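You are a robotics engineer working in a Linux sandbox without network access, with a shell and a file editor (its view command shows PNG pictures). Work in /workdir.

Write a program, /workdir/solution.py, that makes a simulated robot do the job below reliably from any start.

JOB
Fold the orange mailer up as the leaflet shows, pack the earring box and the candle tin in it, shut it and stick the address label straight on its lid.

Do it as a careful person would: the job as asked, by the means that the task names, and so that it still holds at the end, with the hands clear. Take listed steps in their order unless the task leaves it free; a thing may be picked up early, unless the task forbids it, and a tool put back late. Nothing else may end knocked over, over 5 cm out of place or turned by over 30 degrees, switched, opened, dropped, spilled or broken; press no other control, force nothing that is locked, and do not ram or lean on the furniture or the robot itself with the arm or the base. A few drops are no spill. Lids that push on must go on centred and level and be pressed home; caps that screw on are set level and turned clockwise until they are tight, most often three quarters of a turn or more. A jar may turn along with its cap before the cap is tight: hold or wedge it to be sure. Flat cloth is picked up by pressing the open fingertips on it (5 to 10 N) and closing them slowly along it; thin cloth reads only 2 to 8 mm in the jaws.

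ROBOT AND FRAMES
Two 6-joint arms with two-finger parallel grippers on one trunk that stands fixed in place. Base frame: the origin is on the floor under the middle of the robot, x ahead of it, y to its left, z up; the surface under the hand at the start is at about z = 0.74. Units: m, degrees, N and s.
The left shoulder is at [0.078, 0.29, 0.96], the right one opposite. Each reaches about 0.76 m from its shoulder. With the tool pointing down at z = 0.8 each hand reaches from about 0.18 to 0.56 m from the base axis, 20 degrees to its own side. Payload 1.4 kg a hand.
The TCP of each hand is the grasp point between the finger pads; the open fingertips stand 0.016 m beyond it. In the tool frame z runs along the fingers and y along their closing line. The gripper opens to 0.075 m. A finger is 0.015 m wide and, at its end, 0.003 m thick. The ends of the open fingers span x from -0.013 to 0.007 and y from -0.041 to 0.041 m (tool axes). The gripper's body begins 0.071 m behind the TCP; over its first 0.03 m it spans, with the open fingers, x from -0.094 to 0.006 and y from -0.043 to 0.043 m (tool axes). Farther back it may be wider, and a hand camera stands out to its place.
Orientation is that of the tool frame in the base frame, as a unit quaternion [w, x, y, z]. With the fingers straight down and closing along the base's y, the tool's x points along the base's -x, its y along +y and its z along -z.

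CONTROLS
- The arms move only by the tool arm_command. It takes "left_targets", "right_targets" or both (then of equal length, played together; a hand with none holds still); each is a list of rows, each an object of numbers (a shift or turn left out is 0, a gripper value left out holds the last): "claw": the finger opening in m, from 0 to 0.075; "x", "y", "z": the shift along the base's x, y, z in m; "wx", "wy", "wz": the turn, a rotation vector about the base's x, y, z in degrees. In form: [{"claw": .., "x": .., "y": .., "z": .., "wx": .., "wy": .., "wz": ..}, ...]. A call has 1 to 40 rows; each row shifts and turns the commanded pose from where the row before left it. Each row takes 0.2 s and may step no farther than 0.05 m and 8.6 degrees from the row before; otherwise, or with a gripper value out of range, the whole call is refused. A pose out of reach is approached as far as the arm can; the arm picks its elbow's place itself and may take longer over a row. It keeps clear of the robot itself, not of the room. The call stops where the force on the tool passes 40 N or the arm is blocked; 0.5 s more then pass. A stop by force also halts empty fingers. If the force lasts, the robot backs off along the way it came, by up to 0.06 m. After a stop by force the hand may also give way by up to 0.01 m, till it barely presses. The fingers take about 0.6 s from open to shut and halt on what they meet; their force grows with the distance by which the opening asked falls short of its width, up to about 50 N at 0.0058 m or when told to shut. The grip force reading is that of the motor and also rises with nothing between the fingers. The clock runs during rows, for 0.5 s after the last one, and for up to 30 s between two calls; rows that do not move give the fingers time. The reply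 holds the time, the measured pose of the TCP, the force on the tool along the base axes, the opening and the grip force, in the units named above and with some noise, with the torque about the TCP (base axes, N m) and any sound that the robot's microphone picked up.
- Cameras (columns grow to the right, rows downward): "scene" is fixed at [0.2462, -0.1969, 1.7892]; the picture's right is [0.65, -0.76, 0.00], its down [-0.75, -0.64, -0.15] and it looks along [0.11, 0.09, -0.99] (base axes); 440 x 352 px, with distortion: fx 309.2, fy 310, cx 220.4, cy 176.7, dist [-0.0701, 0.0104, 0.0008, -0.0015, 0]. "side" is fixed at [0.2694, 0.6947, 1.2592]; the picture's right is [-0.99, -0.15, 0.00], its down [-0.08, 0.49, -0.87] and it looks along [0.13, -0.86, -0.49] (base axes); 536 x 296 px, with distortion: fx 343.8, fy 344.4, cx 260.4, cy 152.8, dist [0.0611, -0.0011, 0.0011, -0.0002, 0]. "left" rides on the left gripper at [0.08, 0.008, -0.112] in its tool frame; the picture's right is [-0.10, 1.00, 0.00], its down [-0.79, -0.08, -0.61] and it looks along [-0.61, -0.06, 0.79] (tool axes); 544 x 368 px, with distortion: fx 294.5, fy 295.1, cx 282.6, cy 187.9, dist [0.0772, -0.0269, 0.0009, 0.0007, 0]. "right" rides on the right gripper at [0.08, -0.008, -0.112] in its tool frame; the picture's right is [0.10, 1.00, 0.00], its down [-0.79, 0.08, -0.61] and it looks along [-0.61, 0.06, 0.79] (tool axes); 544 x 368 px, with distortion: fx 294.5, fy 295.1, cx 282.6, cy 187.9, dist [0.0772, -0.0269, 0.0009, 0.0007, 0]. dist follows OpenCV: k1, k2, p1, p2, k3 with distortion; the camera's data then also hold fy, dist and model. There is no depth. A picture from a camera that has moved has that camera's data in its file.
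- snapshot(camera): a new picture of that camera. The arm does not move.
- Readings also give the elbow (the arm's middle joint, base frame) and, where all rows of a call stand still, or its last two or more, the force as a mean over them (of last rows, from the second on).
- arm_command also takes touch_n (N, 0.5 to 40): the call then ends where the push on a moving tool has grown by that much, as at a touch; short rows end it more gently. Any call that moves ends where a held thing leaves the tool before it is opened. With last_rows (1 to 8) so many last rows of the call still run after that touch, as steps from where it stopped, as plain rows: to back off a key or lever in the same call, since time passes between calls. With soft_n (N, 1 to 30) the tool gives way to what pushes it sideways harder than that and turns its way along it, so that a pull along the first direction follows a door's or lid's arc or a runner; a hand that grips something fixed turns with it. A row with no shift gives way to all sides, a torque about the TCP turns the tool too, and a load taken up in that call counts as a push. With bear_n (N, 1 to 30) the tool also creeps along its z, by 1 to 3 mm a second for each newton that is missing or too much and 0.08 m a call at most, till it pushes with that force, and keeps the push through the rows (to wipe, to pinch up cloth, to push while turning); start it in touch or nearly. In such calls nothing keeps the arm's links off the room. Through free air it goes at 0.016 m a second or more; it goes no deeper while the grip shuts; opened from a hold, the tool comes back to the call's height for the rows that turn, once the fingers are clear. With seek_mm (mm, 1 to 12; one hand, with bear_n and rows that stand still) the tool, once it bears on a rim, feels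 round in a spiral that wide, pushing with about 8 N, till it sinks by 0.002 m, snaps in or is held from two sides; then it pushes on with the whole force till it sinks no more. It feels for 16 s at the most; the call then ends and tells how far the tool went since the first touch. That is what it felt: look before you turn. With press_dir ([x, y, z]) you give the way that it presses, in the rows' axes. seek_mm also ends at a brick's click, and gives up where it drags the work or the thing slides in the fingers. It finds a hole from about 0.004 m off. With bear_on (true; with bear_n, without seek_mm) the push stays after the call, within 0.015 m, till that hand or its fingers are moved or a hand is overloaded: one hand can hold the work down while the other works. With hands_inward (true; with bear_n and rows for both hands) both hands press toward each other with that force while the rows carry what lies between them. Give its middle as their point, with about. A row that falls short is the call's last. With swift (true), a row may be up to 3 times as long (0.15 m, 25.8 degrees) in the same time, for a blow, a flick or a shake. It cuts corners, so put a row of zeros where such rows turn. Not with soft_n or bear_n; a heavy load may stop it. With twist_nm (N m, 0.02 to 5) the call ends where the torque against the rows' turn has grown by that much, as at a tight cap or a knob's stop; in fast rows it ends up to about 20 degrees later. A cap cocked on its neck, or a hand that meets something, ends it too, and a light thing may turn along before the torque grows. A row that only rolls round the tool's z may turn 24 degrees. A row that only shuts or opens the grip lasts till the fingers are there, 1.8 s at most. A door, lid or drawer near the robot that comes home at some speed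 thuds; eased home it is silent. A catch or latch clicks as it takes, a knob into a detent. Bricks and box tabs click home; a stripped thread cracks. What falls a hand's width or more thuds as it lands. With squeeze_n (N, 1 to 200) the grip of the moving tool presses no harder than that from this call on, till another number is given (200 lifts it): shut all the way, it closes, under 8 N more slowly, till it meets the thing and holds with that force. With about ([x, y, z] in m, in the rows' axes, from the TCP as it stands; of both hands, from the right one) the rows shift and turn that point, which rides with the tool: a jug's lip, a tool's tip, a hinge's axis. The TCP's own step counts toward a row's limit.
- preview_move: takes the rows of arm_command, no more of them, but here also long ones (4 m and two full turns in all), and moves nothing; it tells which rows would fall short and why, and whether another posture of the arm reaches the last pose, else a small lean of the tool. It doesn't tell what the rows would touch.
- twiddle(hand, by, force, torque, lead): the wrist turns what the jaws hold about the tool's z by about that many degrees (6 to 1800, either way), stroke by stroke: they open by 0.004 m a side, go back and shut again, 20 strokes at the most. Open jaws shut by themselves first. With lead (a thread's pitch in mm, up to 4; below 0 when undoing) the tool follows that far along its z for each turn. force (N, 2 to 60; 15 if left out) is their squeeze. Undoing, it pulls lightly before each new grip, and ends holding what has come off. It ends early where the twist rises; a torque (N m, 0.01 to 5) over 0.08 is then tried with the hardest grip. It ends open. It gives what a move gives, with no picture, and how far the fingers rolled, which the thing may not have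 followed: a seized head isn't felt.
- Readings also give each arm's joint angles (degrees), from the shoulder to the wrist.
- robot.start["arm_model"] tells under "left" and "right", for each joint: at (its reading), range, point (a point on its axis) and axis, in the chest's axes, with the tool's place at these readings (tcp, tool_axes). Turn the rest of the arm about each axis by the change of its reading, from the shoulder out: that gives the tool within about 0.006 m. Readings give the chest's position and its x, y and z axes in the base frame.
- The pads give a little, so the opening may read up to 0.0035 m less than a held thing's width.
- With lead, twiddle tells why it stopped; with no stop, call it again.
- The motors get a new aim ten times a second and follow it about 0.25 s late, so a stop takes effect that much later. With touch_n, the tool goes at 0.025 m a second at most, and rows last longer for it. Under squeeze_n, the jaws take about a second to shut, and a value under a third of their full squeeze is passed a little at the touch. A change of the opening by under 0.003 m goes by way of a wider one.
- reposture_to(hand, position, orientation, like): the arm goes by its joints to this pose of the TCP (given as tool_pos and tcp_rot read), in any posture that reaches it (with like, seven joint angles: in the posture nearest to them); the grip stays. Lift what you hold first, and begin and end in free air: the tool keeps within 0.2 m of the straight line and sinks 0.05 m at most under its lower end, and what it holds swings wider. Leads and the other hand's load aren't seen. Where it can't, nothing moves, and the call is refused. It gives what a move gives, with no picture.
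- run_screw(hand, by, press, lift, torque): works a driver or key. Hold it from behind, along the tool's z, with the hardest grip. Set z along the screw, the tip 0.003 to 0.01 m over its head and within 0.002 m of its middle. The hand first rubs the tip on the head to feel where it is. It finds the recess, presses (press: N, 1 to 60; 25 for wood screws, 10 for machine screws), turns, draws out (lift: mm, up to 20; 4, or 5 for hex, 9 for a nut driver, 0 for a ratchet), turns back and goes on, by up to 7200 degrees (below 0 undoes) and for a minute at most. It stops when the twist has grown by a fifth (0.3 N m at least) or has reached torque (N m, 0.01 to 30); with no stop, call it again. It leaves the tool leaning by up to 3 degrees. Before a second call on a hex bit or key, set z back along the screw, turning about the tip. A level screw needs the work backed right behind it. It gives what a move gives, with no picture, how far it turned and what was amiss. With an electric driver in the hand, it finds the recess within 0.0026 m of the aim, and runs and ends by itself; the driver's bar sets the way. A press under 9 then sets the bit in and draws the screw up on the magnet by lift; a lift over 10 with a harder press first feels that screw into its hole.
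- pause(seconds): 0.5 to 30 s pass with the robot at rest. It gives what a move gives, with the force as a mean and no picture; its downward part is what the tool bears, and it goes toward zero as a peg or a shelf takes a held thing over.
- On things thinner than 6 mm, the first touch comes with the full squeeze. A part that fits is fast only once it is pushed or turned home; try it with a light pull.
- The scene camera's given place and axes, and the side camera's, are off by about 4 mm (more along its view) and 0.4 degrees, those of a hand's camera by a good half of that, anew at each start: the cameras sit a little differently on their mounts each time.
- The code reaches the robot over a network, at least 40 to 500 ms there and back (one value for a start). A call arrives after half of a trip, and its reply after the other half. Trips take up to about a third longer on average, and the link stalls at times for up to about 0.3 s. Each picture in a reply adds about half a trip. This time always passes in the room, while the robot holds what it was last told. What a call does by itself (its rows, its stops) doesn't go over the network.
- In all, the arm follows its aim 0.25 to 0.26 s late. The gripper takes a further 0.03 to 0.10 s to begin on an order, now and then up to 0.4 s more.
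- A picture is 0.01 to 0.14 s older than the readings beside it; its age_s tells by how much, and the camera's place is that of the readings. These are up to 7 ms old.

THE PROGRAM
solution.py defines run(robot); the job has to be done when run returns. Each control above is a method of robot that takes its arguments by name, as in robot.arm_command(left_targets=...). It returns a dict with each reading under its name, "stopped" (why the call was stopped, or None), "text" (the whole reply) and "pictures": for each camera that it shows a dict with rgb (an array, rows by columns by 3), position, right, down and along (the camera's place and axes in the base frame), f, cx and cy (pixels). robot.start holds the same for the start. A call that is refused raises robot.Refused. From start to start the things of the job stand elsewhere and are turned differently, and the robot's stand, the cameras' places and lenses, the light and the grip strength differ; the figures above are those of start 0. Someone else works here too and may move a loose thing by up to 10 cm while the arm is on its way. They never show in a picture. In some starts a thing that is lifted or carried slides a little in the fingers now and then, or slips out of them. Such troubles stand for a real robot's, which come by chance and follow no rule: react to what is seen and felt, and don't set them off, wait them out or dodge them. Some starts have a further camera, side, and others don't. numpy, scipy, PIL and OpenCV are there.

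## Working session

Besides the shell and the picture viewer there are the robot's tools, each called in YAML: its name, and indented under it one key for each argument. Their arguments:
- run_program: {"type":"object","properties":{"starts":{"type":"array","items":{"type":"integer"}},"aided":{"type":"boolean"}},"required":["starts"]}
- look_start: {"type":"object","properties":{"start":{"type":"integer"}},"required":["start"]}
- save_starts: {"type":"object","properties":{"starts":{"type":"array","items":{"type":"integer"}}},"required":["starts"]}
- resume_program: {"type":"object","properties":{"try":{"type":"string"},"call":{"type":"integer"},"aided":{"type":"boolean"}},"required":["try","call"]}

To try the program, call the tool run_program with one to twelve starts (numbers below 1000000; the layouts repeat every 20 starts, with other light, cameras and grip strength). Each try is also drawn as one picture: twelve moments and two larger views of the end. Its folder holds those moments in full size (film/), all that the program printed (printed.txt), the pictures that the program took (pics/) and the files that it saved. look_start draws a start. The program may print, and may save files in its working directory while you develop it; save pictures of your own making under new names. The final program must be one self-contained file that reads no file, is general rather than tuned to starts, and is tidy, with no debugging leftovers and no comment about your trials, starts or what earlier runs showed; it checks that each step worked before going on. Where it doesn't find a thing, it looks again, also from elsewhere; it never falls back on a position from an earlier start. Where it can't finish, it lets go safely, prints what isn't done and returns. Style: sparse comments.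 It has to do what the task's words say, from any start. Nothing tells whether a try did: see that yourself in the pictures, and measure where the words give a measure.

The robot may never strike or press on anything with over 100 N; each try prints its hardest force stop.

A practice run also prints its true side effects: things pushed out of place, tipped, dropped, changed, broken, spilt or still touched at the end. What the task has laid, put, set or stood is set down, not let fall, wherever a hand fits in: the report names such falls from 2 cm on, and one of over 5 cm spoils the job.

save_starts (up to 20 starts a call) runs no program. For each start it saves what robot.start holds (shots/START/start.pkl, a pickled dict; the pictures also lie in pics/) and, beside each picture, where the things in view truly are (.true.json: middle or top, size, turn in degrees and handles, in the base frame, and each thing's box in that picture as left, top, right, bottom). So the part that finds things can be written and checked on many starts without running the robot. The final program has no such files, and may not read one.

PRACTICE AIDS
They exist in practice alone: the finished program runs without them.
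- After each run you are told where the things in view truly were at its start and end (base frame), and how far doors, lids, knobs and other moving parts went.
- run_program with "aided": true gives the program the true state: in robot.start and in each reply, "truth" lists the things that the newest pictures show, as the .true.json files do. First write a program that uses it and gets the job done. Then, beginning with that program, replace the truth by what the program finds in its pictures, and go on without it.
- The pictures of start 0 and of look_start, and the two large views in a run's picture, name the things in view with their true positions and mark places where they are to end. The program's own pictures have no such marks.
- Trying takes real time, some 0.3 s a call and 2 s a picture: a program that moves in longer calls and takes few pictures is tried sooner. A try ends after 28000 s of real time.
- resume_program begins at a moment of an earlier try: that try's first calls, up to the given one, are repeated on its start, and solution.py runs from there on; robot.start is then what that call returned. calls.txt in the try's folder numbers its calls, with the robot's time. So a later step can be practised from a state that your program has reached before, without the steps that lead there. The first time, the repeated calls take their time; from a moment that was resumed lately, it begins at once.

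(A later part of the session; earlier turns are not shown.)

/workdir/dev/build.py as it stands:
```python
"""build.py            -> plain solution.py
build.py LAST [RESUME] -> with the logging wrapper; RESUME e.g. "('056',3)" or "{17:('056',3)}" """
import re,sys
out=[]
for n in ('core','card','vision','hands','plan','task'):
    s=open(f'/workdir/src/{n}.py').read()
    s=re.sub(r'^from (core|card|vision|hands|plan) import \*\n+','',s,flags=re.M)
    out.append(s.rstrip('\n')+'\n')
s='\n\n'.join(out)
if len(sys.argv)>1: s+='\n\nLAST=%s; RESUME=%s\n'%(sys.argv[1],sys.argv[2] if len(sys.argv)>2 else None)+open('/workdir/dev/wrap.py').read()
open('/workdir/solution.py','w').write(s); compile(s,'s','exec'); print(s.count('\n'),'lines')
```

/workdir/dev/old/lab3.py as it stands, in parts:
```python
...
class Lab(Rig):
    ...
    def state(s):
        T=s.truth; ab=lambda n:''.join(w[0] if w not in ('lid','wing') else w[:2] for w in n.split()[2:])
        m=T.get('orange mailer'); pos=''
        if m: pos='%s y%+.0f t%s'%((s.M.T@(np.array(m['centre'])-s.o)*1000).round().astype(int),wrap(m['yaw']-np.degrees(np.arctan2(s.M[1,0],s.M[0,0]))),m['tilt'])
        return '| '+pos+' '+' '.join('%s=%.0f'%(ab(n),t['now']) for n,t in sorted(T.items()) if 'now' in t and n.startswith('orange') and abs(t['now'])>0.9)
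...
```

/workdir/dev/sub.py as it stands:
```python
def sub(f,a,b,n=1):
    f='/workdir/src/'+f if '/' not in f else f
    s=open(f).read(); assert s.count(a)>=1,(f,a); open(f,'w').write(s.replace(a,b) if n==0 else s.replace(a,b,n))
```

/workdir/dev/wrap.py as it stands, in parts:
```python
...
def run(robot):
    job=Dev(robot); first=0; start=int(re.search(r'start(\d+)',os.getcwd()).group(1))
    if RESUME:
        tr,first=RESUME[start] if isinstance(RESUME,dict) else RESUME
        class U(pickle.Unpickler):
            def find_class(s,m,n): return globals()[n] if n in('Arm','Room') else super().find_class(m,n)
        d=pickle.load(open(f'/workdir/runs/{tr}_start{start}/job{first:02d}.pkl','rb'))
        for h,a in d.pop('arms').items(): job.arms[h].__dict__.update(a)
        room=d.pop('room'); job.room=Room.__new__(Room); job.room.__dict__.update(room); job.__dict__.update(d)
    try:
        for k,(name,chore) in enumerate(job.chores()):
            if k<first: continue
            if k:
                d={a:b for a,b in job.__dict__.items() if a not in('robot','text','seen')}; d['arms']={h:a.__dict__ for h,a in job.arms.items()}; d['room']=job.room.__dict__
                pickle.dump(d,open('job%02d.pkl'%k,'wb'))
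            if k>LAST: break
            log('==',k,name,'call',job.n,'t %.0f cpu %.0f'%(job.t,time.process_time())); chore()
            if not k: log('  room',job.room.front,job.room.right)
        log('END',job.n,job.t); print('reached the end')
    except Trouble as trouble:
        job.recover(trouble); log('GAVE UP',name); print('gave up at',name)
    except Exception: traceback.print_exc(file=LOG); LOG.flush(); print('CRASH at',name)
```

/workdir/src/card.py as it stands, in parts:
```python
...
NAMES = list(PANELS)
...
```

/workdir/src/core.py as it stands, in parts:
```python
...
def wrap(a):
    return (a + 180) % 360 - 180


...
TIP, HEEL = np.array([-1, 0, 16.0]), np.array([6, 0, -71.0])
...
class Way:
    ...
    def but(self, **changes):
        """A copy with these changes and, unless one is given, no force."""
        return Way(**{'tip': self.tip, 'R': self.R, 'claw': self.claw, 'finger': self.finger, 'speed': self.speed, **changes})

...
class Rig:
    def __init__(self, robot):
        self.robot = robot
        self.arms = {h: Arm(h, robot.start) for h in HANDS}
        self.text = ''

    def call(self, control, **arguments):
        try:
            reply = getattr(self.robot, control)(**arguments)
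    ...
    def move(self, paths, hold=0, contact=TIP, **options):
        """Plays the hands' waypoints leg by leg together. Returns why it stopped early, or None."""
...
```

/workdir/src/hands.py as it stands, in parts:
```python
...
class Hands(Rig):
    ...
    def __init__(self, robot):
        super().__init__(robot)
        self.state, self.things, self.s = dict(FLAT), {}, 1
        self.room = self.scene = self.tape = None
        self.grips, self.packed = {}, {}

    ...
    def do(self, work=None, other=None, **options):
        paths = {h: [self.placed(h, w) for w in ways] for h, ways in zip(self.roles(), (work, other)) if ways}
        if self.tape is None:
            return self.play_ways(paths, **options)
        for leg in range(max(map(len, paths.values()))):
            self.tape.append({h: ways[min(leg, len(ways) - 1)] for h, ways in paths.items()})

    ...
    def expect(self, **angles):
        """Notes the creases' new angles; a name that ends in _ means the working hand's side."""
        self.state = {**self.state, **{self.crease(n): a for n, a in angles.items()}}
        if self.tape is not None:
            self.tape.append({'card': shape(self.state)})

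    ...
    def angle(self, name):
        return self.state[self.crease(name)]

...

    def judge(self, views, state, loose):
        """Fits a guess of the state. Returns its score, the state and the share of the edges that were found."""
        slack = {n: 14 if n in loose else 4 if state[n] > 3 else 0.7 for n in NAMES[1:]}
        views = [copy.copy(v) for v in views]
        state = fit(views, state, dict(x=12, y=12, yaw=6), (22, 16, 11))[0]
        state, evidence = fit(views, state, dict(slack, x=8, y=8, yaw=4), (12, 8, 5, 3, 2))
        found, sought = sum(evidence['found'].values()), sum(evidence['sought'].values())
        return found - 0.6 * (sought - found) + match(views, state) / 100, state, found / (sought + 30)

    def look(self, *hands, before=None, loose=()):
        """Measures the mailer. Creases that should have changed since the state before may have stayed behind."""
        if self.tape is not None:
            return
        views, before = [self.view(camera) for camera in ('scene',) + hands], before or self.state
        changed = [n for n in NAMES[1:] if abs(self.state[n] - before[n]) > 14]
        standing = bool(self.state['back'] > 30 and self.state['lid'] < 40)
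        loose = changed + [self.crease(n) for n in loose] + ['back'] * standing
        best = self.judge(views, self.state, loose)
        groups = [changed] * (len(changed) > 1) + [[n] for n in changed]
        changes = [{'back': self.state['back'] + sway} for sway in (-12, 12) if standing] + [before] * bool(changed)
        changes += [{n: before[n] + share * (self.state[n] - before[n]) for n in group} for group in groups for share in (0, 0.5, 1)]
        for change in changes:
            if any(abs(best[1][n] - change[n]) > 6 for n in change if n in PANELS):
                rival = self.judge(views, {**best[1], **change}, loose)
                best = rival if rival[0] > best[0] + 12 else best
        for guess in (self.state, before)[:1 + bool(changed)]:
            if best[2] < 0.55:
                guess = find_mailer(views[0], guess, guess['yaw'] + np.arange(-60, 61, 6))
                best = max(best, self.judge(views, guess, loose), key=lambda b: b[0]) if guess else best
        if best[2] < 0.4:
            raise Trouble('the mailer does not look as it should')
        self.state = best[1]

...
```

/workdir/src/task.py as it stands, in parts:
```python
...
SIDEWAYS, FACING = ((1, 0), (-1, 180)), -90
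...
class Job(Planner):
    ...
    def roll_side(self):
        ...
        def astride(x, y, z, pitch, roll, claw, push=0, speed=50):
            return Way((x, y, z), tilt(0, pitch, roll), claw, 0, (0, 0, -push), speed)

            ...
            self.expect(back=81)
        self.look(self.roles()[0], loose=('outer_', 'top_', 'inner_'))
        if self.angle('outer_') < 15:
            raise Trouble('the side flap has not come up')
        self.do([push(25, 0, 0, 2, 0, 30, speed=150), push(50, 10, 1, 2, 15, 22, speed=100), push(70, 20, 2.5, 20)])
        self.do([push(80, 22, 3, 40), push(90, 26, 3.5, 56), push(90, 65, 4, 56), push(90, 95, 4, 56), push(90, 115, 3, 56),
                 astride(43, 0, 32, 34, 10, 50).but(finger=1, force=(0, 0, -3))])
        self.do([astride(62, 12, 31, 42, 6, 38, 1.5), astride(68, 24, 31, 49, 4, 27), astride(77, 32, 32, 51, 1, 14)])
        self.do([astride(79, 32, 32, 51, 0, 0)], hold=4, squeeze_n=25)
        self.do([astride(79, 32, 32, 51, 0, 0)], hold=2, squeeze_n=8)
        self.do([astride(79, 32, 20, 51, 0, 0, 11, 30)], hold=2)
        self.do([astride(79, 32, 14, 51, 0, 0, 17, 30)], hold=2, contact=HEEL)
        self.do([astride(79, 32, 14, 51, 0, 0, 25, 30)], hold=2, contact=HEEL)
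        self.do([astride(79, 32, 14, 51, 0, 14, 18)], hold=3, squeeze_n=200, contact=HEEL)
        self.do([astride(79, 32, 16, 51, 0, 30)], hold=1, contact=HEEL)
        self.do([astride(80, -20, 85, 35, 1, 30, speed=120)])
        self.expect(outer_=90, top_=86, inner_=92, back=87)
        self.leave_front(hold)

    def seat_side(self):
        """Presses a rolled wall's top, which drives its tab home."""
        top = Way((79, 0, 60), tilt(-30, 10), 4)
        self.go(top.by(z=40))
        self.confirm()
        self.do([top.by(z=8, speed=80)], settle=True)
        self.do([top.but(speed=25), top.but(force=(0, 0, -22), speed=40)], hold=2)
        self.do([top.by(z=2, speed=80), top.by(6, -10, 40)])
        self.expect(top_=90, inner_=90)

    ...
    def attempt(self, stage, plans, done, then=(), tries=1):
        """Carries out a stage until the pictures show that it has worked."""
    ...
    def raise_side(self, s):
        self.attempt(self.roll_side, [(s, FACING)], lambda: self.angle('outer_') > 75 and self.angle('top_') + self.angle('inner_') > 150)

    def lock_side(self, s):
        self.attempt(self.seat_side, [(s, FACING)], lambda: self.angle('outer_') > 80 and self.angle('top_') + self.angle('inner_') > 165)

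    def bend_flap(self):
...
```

```bash
cd /workdir
cat runs/062_start3/log.txt | cut -c1-230 | tail -75
```

```text
    196 l(-44 -52 19) e(-1 1 1) F(-2 -3 1) o2.0 | (3 -5 1) F89
    197 l(-47 -72 19) e(2 6 2) F(1 2 -0) o2.0 | (4 -20 1) 
    198 l(-44 -57 19) e(-0 3 -1) F(1 1 -0) o37.8 | (5 4 0) F60
    199 l(-54 -60 90) e(-2 1 0) F(2 1 -0) o37.8 | (5 4 0) 
  LOOK 204 l r (408 17 -91)  F61 B69 f+93 b+88 f-94 b-89 | true (2 -4 1) F60 f+93 b+87 f-93 b-87 | cpu 0.4
  AT 204 (408 17 -91) s 1 leeway 29
  LOOK 206 (409 16 -91)  F60 B69 f+93 b+88 f-94 b-89 | true (1 -5 1) F60 B69 f+93 f-93 b-87 | cpu 0.1
    209 l(-44 -69 19) e(-1 -1 -1) F(0 -0 1) o46.2 | (2 -4 1) 
    210 l(-44 -52 19) e(1 1 1) F(-1 -4 0) o1.8 | (4 -6 -0) F90 B70
    211 l(-44 -52 19) e(-1 1 0) F(-2 -2 14) o1.8 | (4 -6 -0) 
  LOOK 213 r (407 14 -91)  F90 B70 f+93 b+87 f-94 b-90 | true (1 -5 0) F90 B70 f+93 b+87 f-93 b-87 | cpu 0.2
    215 r(216 -30 5) e(1 -1 -1) F(1 -1 1) o2.1 l(-46 -52 46) e(1 3 2) F(1 -0 -0) o1.8 | (2 -4 0) t15 F74
    216 r(204 -30 4) e(-4 -2 0) F(3 1 0) o2.0 | (-1 -5 0) t15 
    217 r(199 -30 19) e(-6 -2 2) F(2 0 -1) o2.1 l(-46 -52 19) e(-4 -0 0) F(-1 -1 16) o1.8 | (-4 -5 0) F90 o+10 t+8 i+7
    218 r(107 -5 105) e(-7 -3 1) F(1 2 0) o2.3 | (-4 -4 1) o+75
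    219 r(215 -5 52) e(-0 -1 -1) F(-1 -3 0) o2.3 | (-4 -4 1) o+34 t+1 i+1
    220 r(108 56 102) e(0 -1 -3) F(-1 5 0) o2.3 | (-4 -4 1) B92 w+4
    222 r(215 -5 52) e(-1 -0 -0) F(0 3 -2) o2.3 | (-4 -4 1) B81
  LOOK 224 r (408 18 -91)  F90 B82 o+33 t+3 f+93 b+87 f-94 b-89 | true (1 -5 1) F90 B81 f+93 o+34 f-93 b-87 | cpu 0.4
    225 r(107 -5 105) e(-8 1 3) F(1 3 -0) o20.2 | (1 -5 1) o+79 t+5 i+4 w+2
    226 r(43 -0 32) e(-3 -4 -3) F(1 -0 3) o50.0 | (1 -5 1) o+90 t+77 i+59
  ! 227 stopped in row 8 (right hand): the held thing left the tool; the commanded pose is now the measured one
    228 r(77 32 32) e(-1 -9 -8)r(-2 -0 1) F(-0 -2 -1) o13.9 | (-0 -2 2) f+89 t+71 i+103
    229 r(79 32 32) e(-1 -8 -7)r(-2 0 1) F(1 -0 -1) o8.8 | (-0 -2 2) i+110
    230 r(79 32 32) e(-1 -8 -7)r(-2 0 1) F(1 -0 -0) o8.8 | (-0 -2 2) 
    231 r(79 32 20) e(-0 -8 2) F(3 -9 19) o8.8 | (-0 -2 2) 
    232 r(79 32 14) e(0 -7 6)r(2 -2 0) F(3 -13 26) o9.1 | (-0 -2 2) b+90
    233 r(79 32 14) e(3 -8 -1)r(2 -2 0) F(3 -12 27) o9.1 | (-0 -2 2) t+74 i+106
  ! 234 None heard: click
    234 r(79 32 14) e(-2 -6 2)r(1 -1 0) F(0 -7 21) o14.3 | (-0 -2 2) t+81 i+98
    235 r(79 32 16) e(-3 -2 1) F(-1 1 -1) o29.9 | (-0 -2 2) 
    236 r(80 -20 85) e(1 -2 -1) F(0 -0 -2) o30.2 | (-0 -2 2) 
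    237 l(-42 -58 19) e(-0 -3 -3) F(2 1 -1) o38.3 | (-0 -2 2) 
    238 l(-71 -61 85) e(-2 -1 -0) F(-0 -1 -1) o38.3 | (-0 -2 2) 
  LOOK 244 l r (413 19 -89)  F89 B83 o+90 t+82 i+88 f+92 b+86 f-94 b-87 | true (-0 -7 -0) F90 B83 t+83 f-93 b-87 | cpu 2.5
== 7 locking the right side wall call 244 t 425 cpu 5
  AT 244 (413 19 -89) s 1 leeway 22
  LOOK 247 (412 19 -89)  F89 B83 o+90 t+82 i+88 f+91 b+86 f-94 b-87 | true (-0 -6 -0) F90 B83 f+89 b+90 o+90 t+83 i+97 f-93 | cpu 0.2
    248 r(79 -0 68) e(-0 -0 0) F(0 -0 1) o3.0 | (-0 -7 -0) 
    249 r(79 -0 60) e(1 -1 -1) F(1 -0 22) o3.0 | (1 -6 1) F83 L-3 w+-2
    250 r(85 -10 100) e(2 -2 -1) F(-0 -1 -2) o3.0 | (1 -6 1) 
  LOOK 256 l r (413 19 -88)  F87 B82 o+90 t+90 i+90 f+92 b+86 f-95 b-90 | true (1 -6 -0) F83 f+90 t+84 f-93 b-87 | cpu 0.5
== 8 the left side wall call 256 t 445 cpu 6
  AT 256 (413 19 -88) s -1 leeway 20
  LOOK 258 (412 18 -88)  F87 B82 o+90 t+90 i+90 f+92 b+86 f-95 b-90 | true (0 -5 -0) F83 B83 f+90 b+90 o+90 t+84 i+96 f-93 | cpu 0.2
    260 r(44 -54 19) e(0 0 0) F(2 -2 1) o45.6 | (1 -6 -0) 
    261 r(44 -52 19) e(0 0 0) F(1 -2 0) o2.3 | (0 -6 -0) F89
    262 r(44 -52 19) e(2 -0 -3) F(3 -4 14) o2.3 | (1 -5 -0) 
  LOOK 264 l (414 19 -87)  F90 B82 o+91 t+90 i+90 f+92 b+86 f-93 b-91 | true (1 -6 -1) F90 B83 f+89 b+90 o+90 t+84 i+96 f-93 | cpu 0.4
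    266 l(-216 -30 5) e(-2 -1 -2) F(-0 -1 0) o2.0 r(43 -53 46) e(2 -1 -1) F(-0 -0 -2) o2.3 | (1 -8 -1) t8 F82
    267 l(-204 -30 4) e(4 -1 -2) F(-1 -0 -0) o1.9 | (6 -9 -1) t8 
    268 l(-199 -30 19) e(6 -1 0)r(-0 -2 -1) F(-2 0 -1) o1.9 r(43 -53 19) e(6 -2 -2) F(2 0 16) o2.2 | (5 -7 -1) F90 o-11 t-8 i-7
    269 l(-107 -5 105) e(5 -4 -1)r(-1 -1 -1) F(1 3 -0) o2.0 | (6 -6 -1) o-74
    270 l(-215 -5 52) e(-2 -0 -2) F(0 -3 -0) o2.0 | (6 -6 -1) o-34 t-1 i-1
    271 l(-108 56 102) e(-1 1 -3) F(-1 4 -1) o2.0 | (6 -6 -1) w-6
    273 l(-215 -5 52) e(-2 1 -3) F(-1 2 -0) o2.0 | (6 -6 -1) B90
  LOOK 275 l (414 14 -88)  F90 B91 o+92 t+90 i+90 f+92 b+86 o-33 t--4 i-8 f-93 b-91 | true (1 -6 -0) F90 B90 f+89 b+89 o+90 t+84 i+96 f-93 o-34 | cpu 0.3
    276 l(-107 -5 105) e(6 0 2)r(-0 -1 -1) F(0 4 0) o19.9 | (1 -6 -0) o-79 t-5 i-4 w-1
    277 l(-43 -0 32) e(2 -4 -4)r(-1 -1 -1) F(0 -0 3) o49.8 | (-0 -6 -0) b-90 o-90 t-99 i-35
  ! 278 stopped in row 8 (left hand): the held thing left the tool; the commanded pose is now the measured one
    279 l(-77 32 32) e(-0 -3 -3) F(-1 -1 -2) o13.9 | (2 -2 -2) f-89 t-71 i-105
    280 l(-79 32 32) e(0 -4 -3) F(-2 -1 0) o8.6 | (2 -2 -2) i-109
    281 l(-79 32 32) e(0 -4 -3) F(-2 -1 -1) o8.6 | (2 -2 -2) 
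    282 l(-79 32 20) e(-2 -3 7)r(0 2 -0) F(-5 -11 23) o9.1 | (2 -2 -2) 
    283 l(-79 32 14) e(-4 -2 10)r(2 2 0) F(-6 -15 30) o9.2 | (2 -1 -2) 
    284 l(-79 32 14) e(-6 -3 7)r(2 3 1) F(-6 -15 33) o9.3 | (2 -1 -2) t-74 i-106
  ! 285 None heard: click
    285 l(-79 32 14) e(-2 -4 2)r(1 2 -0) F(-1 -8 21) o14.5 | (2 -0 -2) t-95 i-85
    286 l(-79 32 16) e(7 -5 -1) F(1 -3 0) o30.4 | (2 -0 -2) 
    287 l(-80 -20 85) e(2 -1 -1) F(-1 0 -2) o30.4 | (2 -0 -2) 
    288 r(39 -58 19) e(1 -0 -2) F(-1 1 -0) o38.0 | (2 -0 -2) 
    289 r(68 -61 85) e(2 -0 -1) F(0 -0 -1) o38.0 | (2 -0 -2) 
  LOOK 295 l r (419 12 -90)  F89 B90 o+91 t+90 i+90 f+91 b+81 o-90 t-57 i-49 f-93 b-91 | true (0 -5 0) F90 L0 t+83 f-89 b-89 o-90 t-94 i-85 | cpu 2.6
  TROUBLE 295 the mailer has not taken the fold
GAVE UP the left side wall
```

```bash
cd /workdir; cat dev/mock.py; cat dev/tools.py; ls runs/062_start3; tail -5 runs/062_start3/calls.txt
```

```text
import sys,pickle,time,traceback; sys.path.insert(0,'/workdir/src'); sys.path.insert(0,'/workdir/dev')
from task import *
import plan,tools,hands
np.set_printoptions(suppress=True,precision=0,linewidth=200)
class M:
    class Refused(Exception): pass
    def __init__(s,d): s.start=d; s.P={h:[*Arm(h,d).seen,75] for h in HANDS}; s.t=0; s.n=0; s.w=2.2
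    def reply(s):
        r={'stopped':None,'text':''}; s.n+=1
        for h,(p,R,c) in s.P.items():
            x,y,z,w=Rotation.from_matrix(R).as_quat(); r.update({h+'_tool_pos':(p+TABLE)/1000,h+'_tcp_rot':[w,x,y,z],h+'_opening':max(c,s.w)/1000})
        return r
    def arm_command(s,**k):
        for h in HANDS:
            for r in k.get(h+'_targets',()):
                p,R,c=s.P[h]; s.P[h]=[p+1000*np.array([r['x'],r['y'],r['z']]),turn([r['wx'],r['wy'],r['wz']])@R,r['claw']*1000]
                q,room=solve(*s.P[h][:2],SIDE[h])
                if min(room,(q-LIMITS[:,0]).min(),(LIMITS[:,1]-q).min())<0: s.bad=getattr(s,'bad',0)+1
        s.t+=.2*max(len(k.get(h+'_targets',())) for h in HANDS)+.8
        return s.reply()
    def pause(s,seconds): s.t+=seconds; return s.reply()
class J(Job):
    def survey(s):
        n=s.n; T=tools.truth(n); P=lambda k:np.array([*np.array(T[k]['centre'][:2])*1000,T[k]['yaw']])
        s.state=posed(FLAT,P('orange mailer')); s.things={k:P(k) for k in (BOX,TIN,LABEL)}
        pic=s.robot.start['pictures']['scene']
        s.room=Room([View(pic,*camera_of(pic),[a.body() for a in s.arms.values()],(1,1))],[],s.state,s.things)
        s.room.front=FRONT.get(n,s.room.front); s.fly(PARK)
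        s.out('room',s.room.front,s.room.right,pose_of(s.state))
    def out(s,*a):
        if V: print('   ',*a)
    def look(s,*h,**k): s.pics+=(1+len(h))*(s.tape is None)
    def confirm(s,*h): s.pics+=s.tape is None
    def view(s,*a): s.pics+=1
    def settle(s,*a,**k): pass
    def seek(s,name,views=()):
        if name not in s.things: s.things[name]=np.r_[s.last[:2],0]
    def pick(s,name,hand,way,width):
        plan.find=lambda *a:(s.things[name],2); pw=s.play_ways
        def f(p,**k):
            if k.get('squeeze_n')==20: s.robot.w=width
            pw(p,**k)
        s.play_ways=f; s.out('pick',name,s.things[name],hand,round(s.ease(hand,way,name))); Job.pick(s,name,hand,way,width); del s.play_ways; s.moves+='p'
    def put(s,name,hand,way): s.out('put',way.tip); Job.put(s,name,hand,way); s.robot.w=2.2; s.last=way.tip
    def shove(s,path):
        Job.shove(s,path); s.out('shove',path[0],'->',pose_of(s.state),'of',path[-1]); s.moves+='s'
    def why(s,moments,pose):
        R,t=place(pose); r=min((m,k,j) for k,mo in enumerate(moments) for j,m in enumerate(s.margins(mo,R,t)))
        return '%.0f #%d.%d/%d %s'%(*r,len(moments),{h[0]:w.tip.round().astype(int).tolist() for h,w in moments[r[1]][0].items()} if r[0]<ENOUGH else '')
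    def arrange(s,stages,plans):
        try: Job.arrange(s,stages,plans)
        finally:
            m=s.rehearse(s.s,*stages)[0]; l=s.leeway(list(m),pose_of(s.state)); s.moves+='%.0f '%l
            s.out('at',pose_of(s.state),'s',s.s,s.why(m,pose_of(s.state)))
    def recover(s,t): raise RuntimeError(t)
FRONT={}
V='-v' in sys.argv
if __name__=='__main__':
  for n in [int(a) for a in sys.argv[1:] if a.isdigit()]:
    m=M(pickle.load(open(f'/workdir/shots/{n}/start.pkl','rb'))); j=J(m); j.n=n; j.pics=0; j.moves=''; t0=time.process_time()
    try:
        for name,f in j.chores():
            if V: print(name)
            f()
    except RuntimeError as e: print('FAIL',name,e)
    print(n,'front %d'%j.room.front,j.moves,'| t %.0f calls %d pics %d cpu %.0f bad %d'%(m.t,m.n,j.pics,time.process_time()-t0,getattr(m,'bad',0)),flush=True)
import numpy as np, cv2, json, pickle, glob
from PIL import Image
def loadpic(path):
    c=json.load(open(path.replace('.png','.json')))
    for k in ('position','right','down','along','dist'): c[k]=np.array(c[k],float)
    c['rgb']=np.array(Image.open(path).convert('RGB'))
    return c
def project(c,P):
    P=np.asarray(P,float); d=P-c['position']
    z=d@c['along']; x=d@c['right']/z; y=d@c['down']/z
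    k1,k2,p1,p2,k3=c['dist']; r2=x*x+y*y
    g=1+r2*(k1+r2*(k2+r2*k3))
    u=x*g+2*p1*x*y+p2*(r2+2*x*x); v=y*g+p1*(r2+2*y*y)+2*p2*x*y
    bad=(z<0.01)|(r2>2.0)
    return np.stack([np.where(bad,-1e3,u*c['f']+c['cx']),np.where(bad,-1e3,v*c['fy']+c['cy'])],-1)
def topview(c,z=0.742,x0=0.1,x1=0.95,y0=-0.6,y1=0.6,res=0.001):
    xs=np.arange(x1,x0,-res); ys=np.arange(y1,y0,-res)
    X,Y=np.meshgrid(xs,ys,indexing='ij')
    uv=project(c,np.stack([X,Y,np.full_like(X,z)],-1)).astype(np.float32)
    return cv2.remap(c['rgb'],uv[...,0],uv[...,1],cv2.INTER_CUBIC)
def truth(s):
    T={}
    for f in glob.glob(f'/workdir/shots/{s}/pics/*.true.json'):
        for t in json.load(open(f))['things']: T[t['name']]=t
    return T
def montage(ims,cols,path,scale=1.0):
    ims=[cv2.resize(i,None,fx=scale,fy=scale,interpolation=cv2.INTER_CUBIC if scale>1 else cv2.INTER_AREA) if scale!=1 else i for i in ims]
    h=max(i.shape[0] for i in ims); w=max(i.shape[1] for i in ims)
    M=np.zeros((h*((len(ims)+cols-1)//cols),w*cols,3),np.uint8)
    for k,i in enumerate(ims):
        M[(k//cols)*h:(k//cols)*h+i.shape[0],(k%cols)*w:(k%cols)*w+i.shape[1]]=i
    Image.fromarray(M).save(path)
calls.txt
film
film.png
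job06.pkl
job07.pkl
job08.pkl
log.txt
look194.pkl
look204.pkl
look206.pkl
look213.pkl
look224.pkl
look244.pkl
look247.pkl
look256.pkl
look258.pkl
look264.pkl
look275.pkl
look295.pkl
pics
printed.txt
solution.py
291 514.2 s arm_command
292 515.3 s pause
293 515.4 s snapshot
294 515.6 s snapshot
295 515.7 s snapshot
```

```bash
cd /workdir; cat > /tmp/e.py <<'E'
import sys; sys.path.insert(0,'/workdir/dev')
from sub import sub
sub('task.py','''        self.do([astride(79, 32, 32, 51, 0, 0)], hold=4, squeeze_n=25)
        self.do([astride(79, 32, 32, 51, 0, 0)], hold=2, squeeze_n=8)
        self.do([astride(79, 32, 20, 51, 0, 0, 11, 30)], hold=2)
        self.do([astride(79, 32, 14, 51, 0, 0, 17, 30)], hold=2, contact=HEEL)
        self.do([astride(79, 32, 14, 51, 0, 0, 25, 30)], hold=2, contact=HEEL)
        self.do([astride(79, 32, 14, 51, 0, 14, 18)], hold=3, squeeze_n=200, contact=HEEL)
        self.do([astride(79, 32, 16, 51, 0, 30)], hold=1, contact=HEEL)
''','''        for push in (18, 22, 22):
            self.text = ''
            self.do([astride(79, 32, 32, 51, 0, 0)], hold=4, squeeze_n=25)
            self.do([astride(79, 32, 32, 51, 0, 0)], hold=2, squeeze_n=8)
            self.do([astride(79, 32, 20, 51, 0, 0, 11, 30)], hold=1)
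            # the gripper's body presses the wall's top, which can square up once the jaws ease off
            self.do([astride(79, 32, 14, 51, 0, 0, push, 30)], hold=2, contact=HEEL)
            self.do([astride(79, 32, 14, 51, 0, 14, push)], hold=3, squeeze_n=200, contact=HEEL)
            if self.clicked():
                break
            self.do([astride(79, 32, 32, 51, 0, 14)], contact=HEEL)
        self.do([astride(79, 32, 16, 51, 0, 30)], hold=1, contact=HEEL)
''')
sub('task.py','''    def seat_side(self):''','''    def clicked(self):
        """Whether the side wall's tab has been heard to go home."""
        if self.tape is None and 'click' in self.text:
            self.locked.add(self.s)
        return self.tape is not None or self.s in self.locked

    def seat_side(self):''')
sub('task.py','''        self.do([top.but(speed=25), top.but(force=(0, 0, -22), speed=40)], hold=2)
''','''        self.text = ''
        self.do([top.but(speed=25), top.but(force=(0, 0, -22), speed=40)], hold=2)
        self.clicked()
''')
sub('task.py','''        self.attempt(self.roll_side, [(s, FACING)], lambda: self.angle('outer_') > 75 and self.angle('top_') + self.angle('inner_') > 150)

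    def lock_side(self, s):
        self.attempt(self.seat_side, [(s, FACING)], lambda: self.angle('outer_') > 80 and self.angle('top_') + self.angle('inner_') > 165)
''','''        self.attempt(self.roll_side, [(s, FACING)], lambda: s in self.locked or self.angle('outer_') > 80)

    def lock_side(self, s):
        if s not in self.locked:
            self.attempt(self.seat_side, [(s, FACING)], lambda: s in self.locked)
''')
sub('hands.py',"self.grips, self.packed = {}, {}","self.grips, self.packed, self.locked = {}, {}, set()")
sub('hands.py',"""        slack = {n: 14 if n in loose else 4 if state[n] > 3 else 0.7 for n in NAMES[1:]}
""","""        slack = {n: 14 if n in loose else 4 if state[n] > 3 else 0.7 for n in self.hinges()}
""")
sub('hands.py',"changed = [n for n in NAMES[1:] if","changed = [n for n in self.hinges() if")
sub('hands.py','''    def judge(self''','''    def hinges(self):
        """The creases that can still move."""
        fast = [n + '-+'[s > 0] for s in self.locked for n in ('outer', 'top', 'inner', 'front ear', 'back ear')]
        return [n for n in NAMES[1:] if n not in fast]

    def judge(self''')
sub('hands.py',"+ [before] * bool(changed)","+ [{n: before[n] for n in self.hinges() + ['x', 'y', 'yaw', 'on_back']}] * bool(changed)")
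sub('task.py',"self.expect(outer_=90, top_=86, inner_=92, back=87)","self.expect(outer_=90, top_=88, inner_=92, back=87)")
sub('/workdir/dev/wrap.py',"job.__dict__.update(d)\n","job.__dict__.update(d)\n        if 'locked' not in d and first>6: job.locked={1}\n")
sub('/workdir/dev/mock.py',"r={'stopped':None,'text':''}","r={'stopped':None,'text':'click'}")
E
python /tmp/e.py; OMP_NUM_THREADS=1 python dev/mock.py 3; python dev/build.py 16 "('062',8)"
```

```text
3 front 168 ps30 30 30 s30 29 s30 30 21 p21 p21 29 25 s30 30  | t 665 calls 272 pics 94 cpu 9 bad 0
2101 lines
```

resume_program:
  try: "062_start3"
  call: 256
  aided: true

```text
start 3: the program ran to its end; ended at 926 s after 275 calls; force stops 0; side effects: none; picture: runs/063_start3/film.png
truly, at the start (base frame, m): orange mailer middle [0.395, -0.127, 0.741], turned 54.0 degrees; earring box middle [0.526, 0.298, 0.748], turned 3.0 degrees; orange mailer inside top [0.392, -0.125, 0.743], turned 54.0 degrees; candle tin middle [0.352, 0.142, 0.748], turned -50.0 degrees; address label middle [0.501, -0.37, 0.815], turned -57.0 degrees; orange mailer left outer wall middle [0.328, -0.218, 0.741], turned to -0.0 degrees (shut 90.0, open 0.0); orange mailer left wall top middle [0.309, -0.244, 0.741], turned to -0.0 degrees (shut 90.0, open 0.0); orange mailer left back ear middle [0.271, -0.163, 0.741], turned to 0.0 degrees (shut 90.0, open 0.0); orange mailer left front ear middle [0.398, -0.257, 0.741], turned to -0.0 degrees (shut 90.0, open 0.0); orange mailer left inner wall middle [0.291, -0.269, 0.741], turned to 0.0 degrees (shut 90.0, open 0.0); orange mailer back wall middle [0.33, -0.08, 0.741], turned to -0.0 degrees (shut 90.0, open 0.0); orange mailer front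 wall middle [0.46, -0.175, 0.741], turned to 0.0 degrees (shut 90.0, open 0.0); orange mailer right lid wing middle [0.321, 0.042, 0.741], turned to 0.0 degrees (shut 90.0, open 0.0); orange mailer tuck flap middle [0.206, 0.012, 0.741], turned to -0.0 degrees (shut 90.0, open 0.0); orange mailer left lid wing middle [0.211, -0.108, 0.741], turned to -0.0 degrees (shut 90.0, open 0.0); orange mailer lid middle [0.267, -0.033, 0.741], turned to -0.0 degrees (shut 90.0, open 0.0)
truly, at the end (base frame, m): orange mailer middle [0.388, 0.009, 0.741], turned -46.0 degrees; earring box middle [0.409, -0.011, 0.751], turned 44.0 degrees; orange mailer inside top [0.391, 0.012, 0.743], turned -46.0 degrees; address label middle [0.402, 0.002, 0.799], turned -45.0 degrees; orange mailer left wall top middle [0.332, 0.067, 0.799], turned to 93.5 degrees (shut 90.0, open 0.0); orange mailer left lid wing middle [0.341, 0.059, 0.776], turned to 99.9 degrees (shut 90.0, open 0.0); orange mailer left inner wall middle [0.334, 0.064, 0.771], turned to 85.8 degrees (shut 90.0, open 0.0); orange mailer left outer wall middle [0.329, 0.069, 0.771], turned to 89.5 degrees (shut 90.0, open 0.0); orange mailer left back ear middle [0.352, 0.087, 0.769], turned to 89.4 degrees (shut 90.0, open 0.0); orange mailer lid middle [0.389, 0.01, 0.797], turned to 92.3 degrees (shut 90.0, open 0.0); orange mailer front wall middle [0.349, -0.029, 0.77], turned to 84.6 degrees (shut 90.0, open 0.0); orange mailer left front ear middle [0.309, 0.044, 0.771], turned to 89.4 degrees (shut 90.0, open 0.0); orange mailer tuck flap middle [0.353, -0.025, 0.769], turned to 87.0 degrees (shut 90.0, open 0.0); orange mailer right wall top middle [0.444, -0.048, 0.799], turned to 94.0 degrees (shut 90.0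, open 0.0); orange mailer right front ear middle [0.421, -0.07, 0.771], turned to 89.4 degrees (shut 90.0, open 0.0); orange mailer right lid wing middle [0.439, -0.04, 0.776], turned to 91.3 degrees (shut 90.0, open 0.0)
truly, parts that move: orange mailer left outer wall turns from 90 (shut) to 0 (open) degrees: -0 at the start, -0 to 90.4 on the way, 89.5 at the end; orange mailer left wall top turns from 90 (shut) to 0 (open) degrees: -0 at the start, -0.3 to 99.3 on the way, 93.5 at the end; orange mailer left back ear turns from 90 (shut) to 0 (open) degrees: 0 at the start, 0 to 89.9 on the way, 89.4 at the end; orange mailer left front ear turns from 90 (shut) to 0 (open) degrees: -0 at the start, -0 to 93.4 on the way, 89.4 at the end; orange mailer left inner wall turns from 90 (shut) to 0 (open) degrees: 0 at the start, -0.4 to 109.5 on the way, 85.8 at the end; orange mailer back wall turns from 90 (shut) to 0 (open) degrees: -0 at the start, -0 to 92.5 on the way, 90.4 at the end; orange mailer front wall turns from 90 (shut) to 0 (open) degrees: 0 at the start, 0 to 91.3 on the way, 84.6 at the end; orange mailer right lid wing turns from 90 (shut) to 0 (open) degrees: 0 at the start, -1.5 to 155.6 on the way, 91.3 at the end
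reached the end
```

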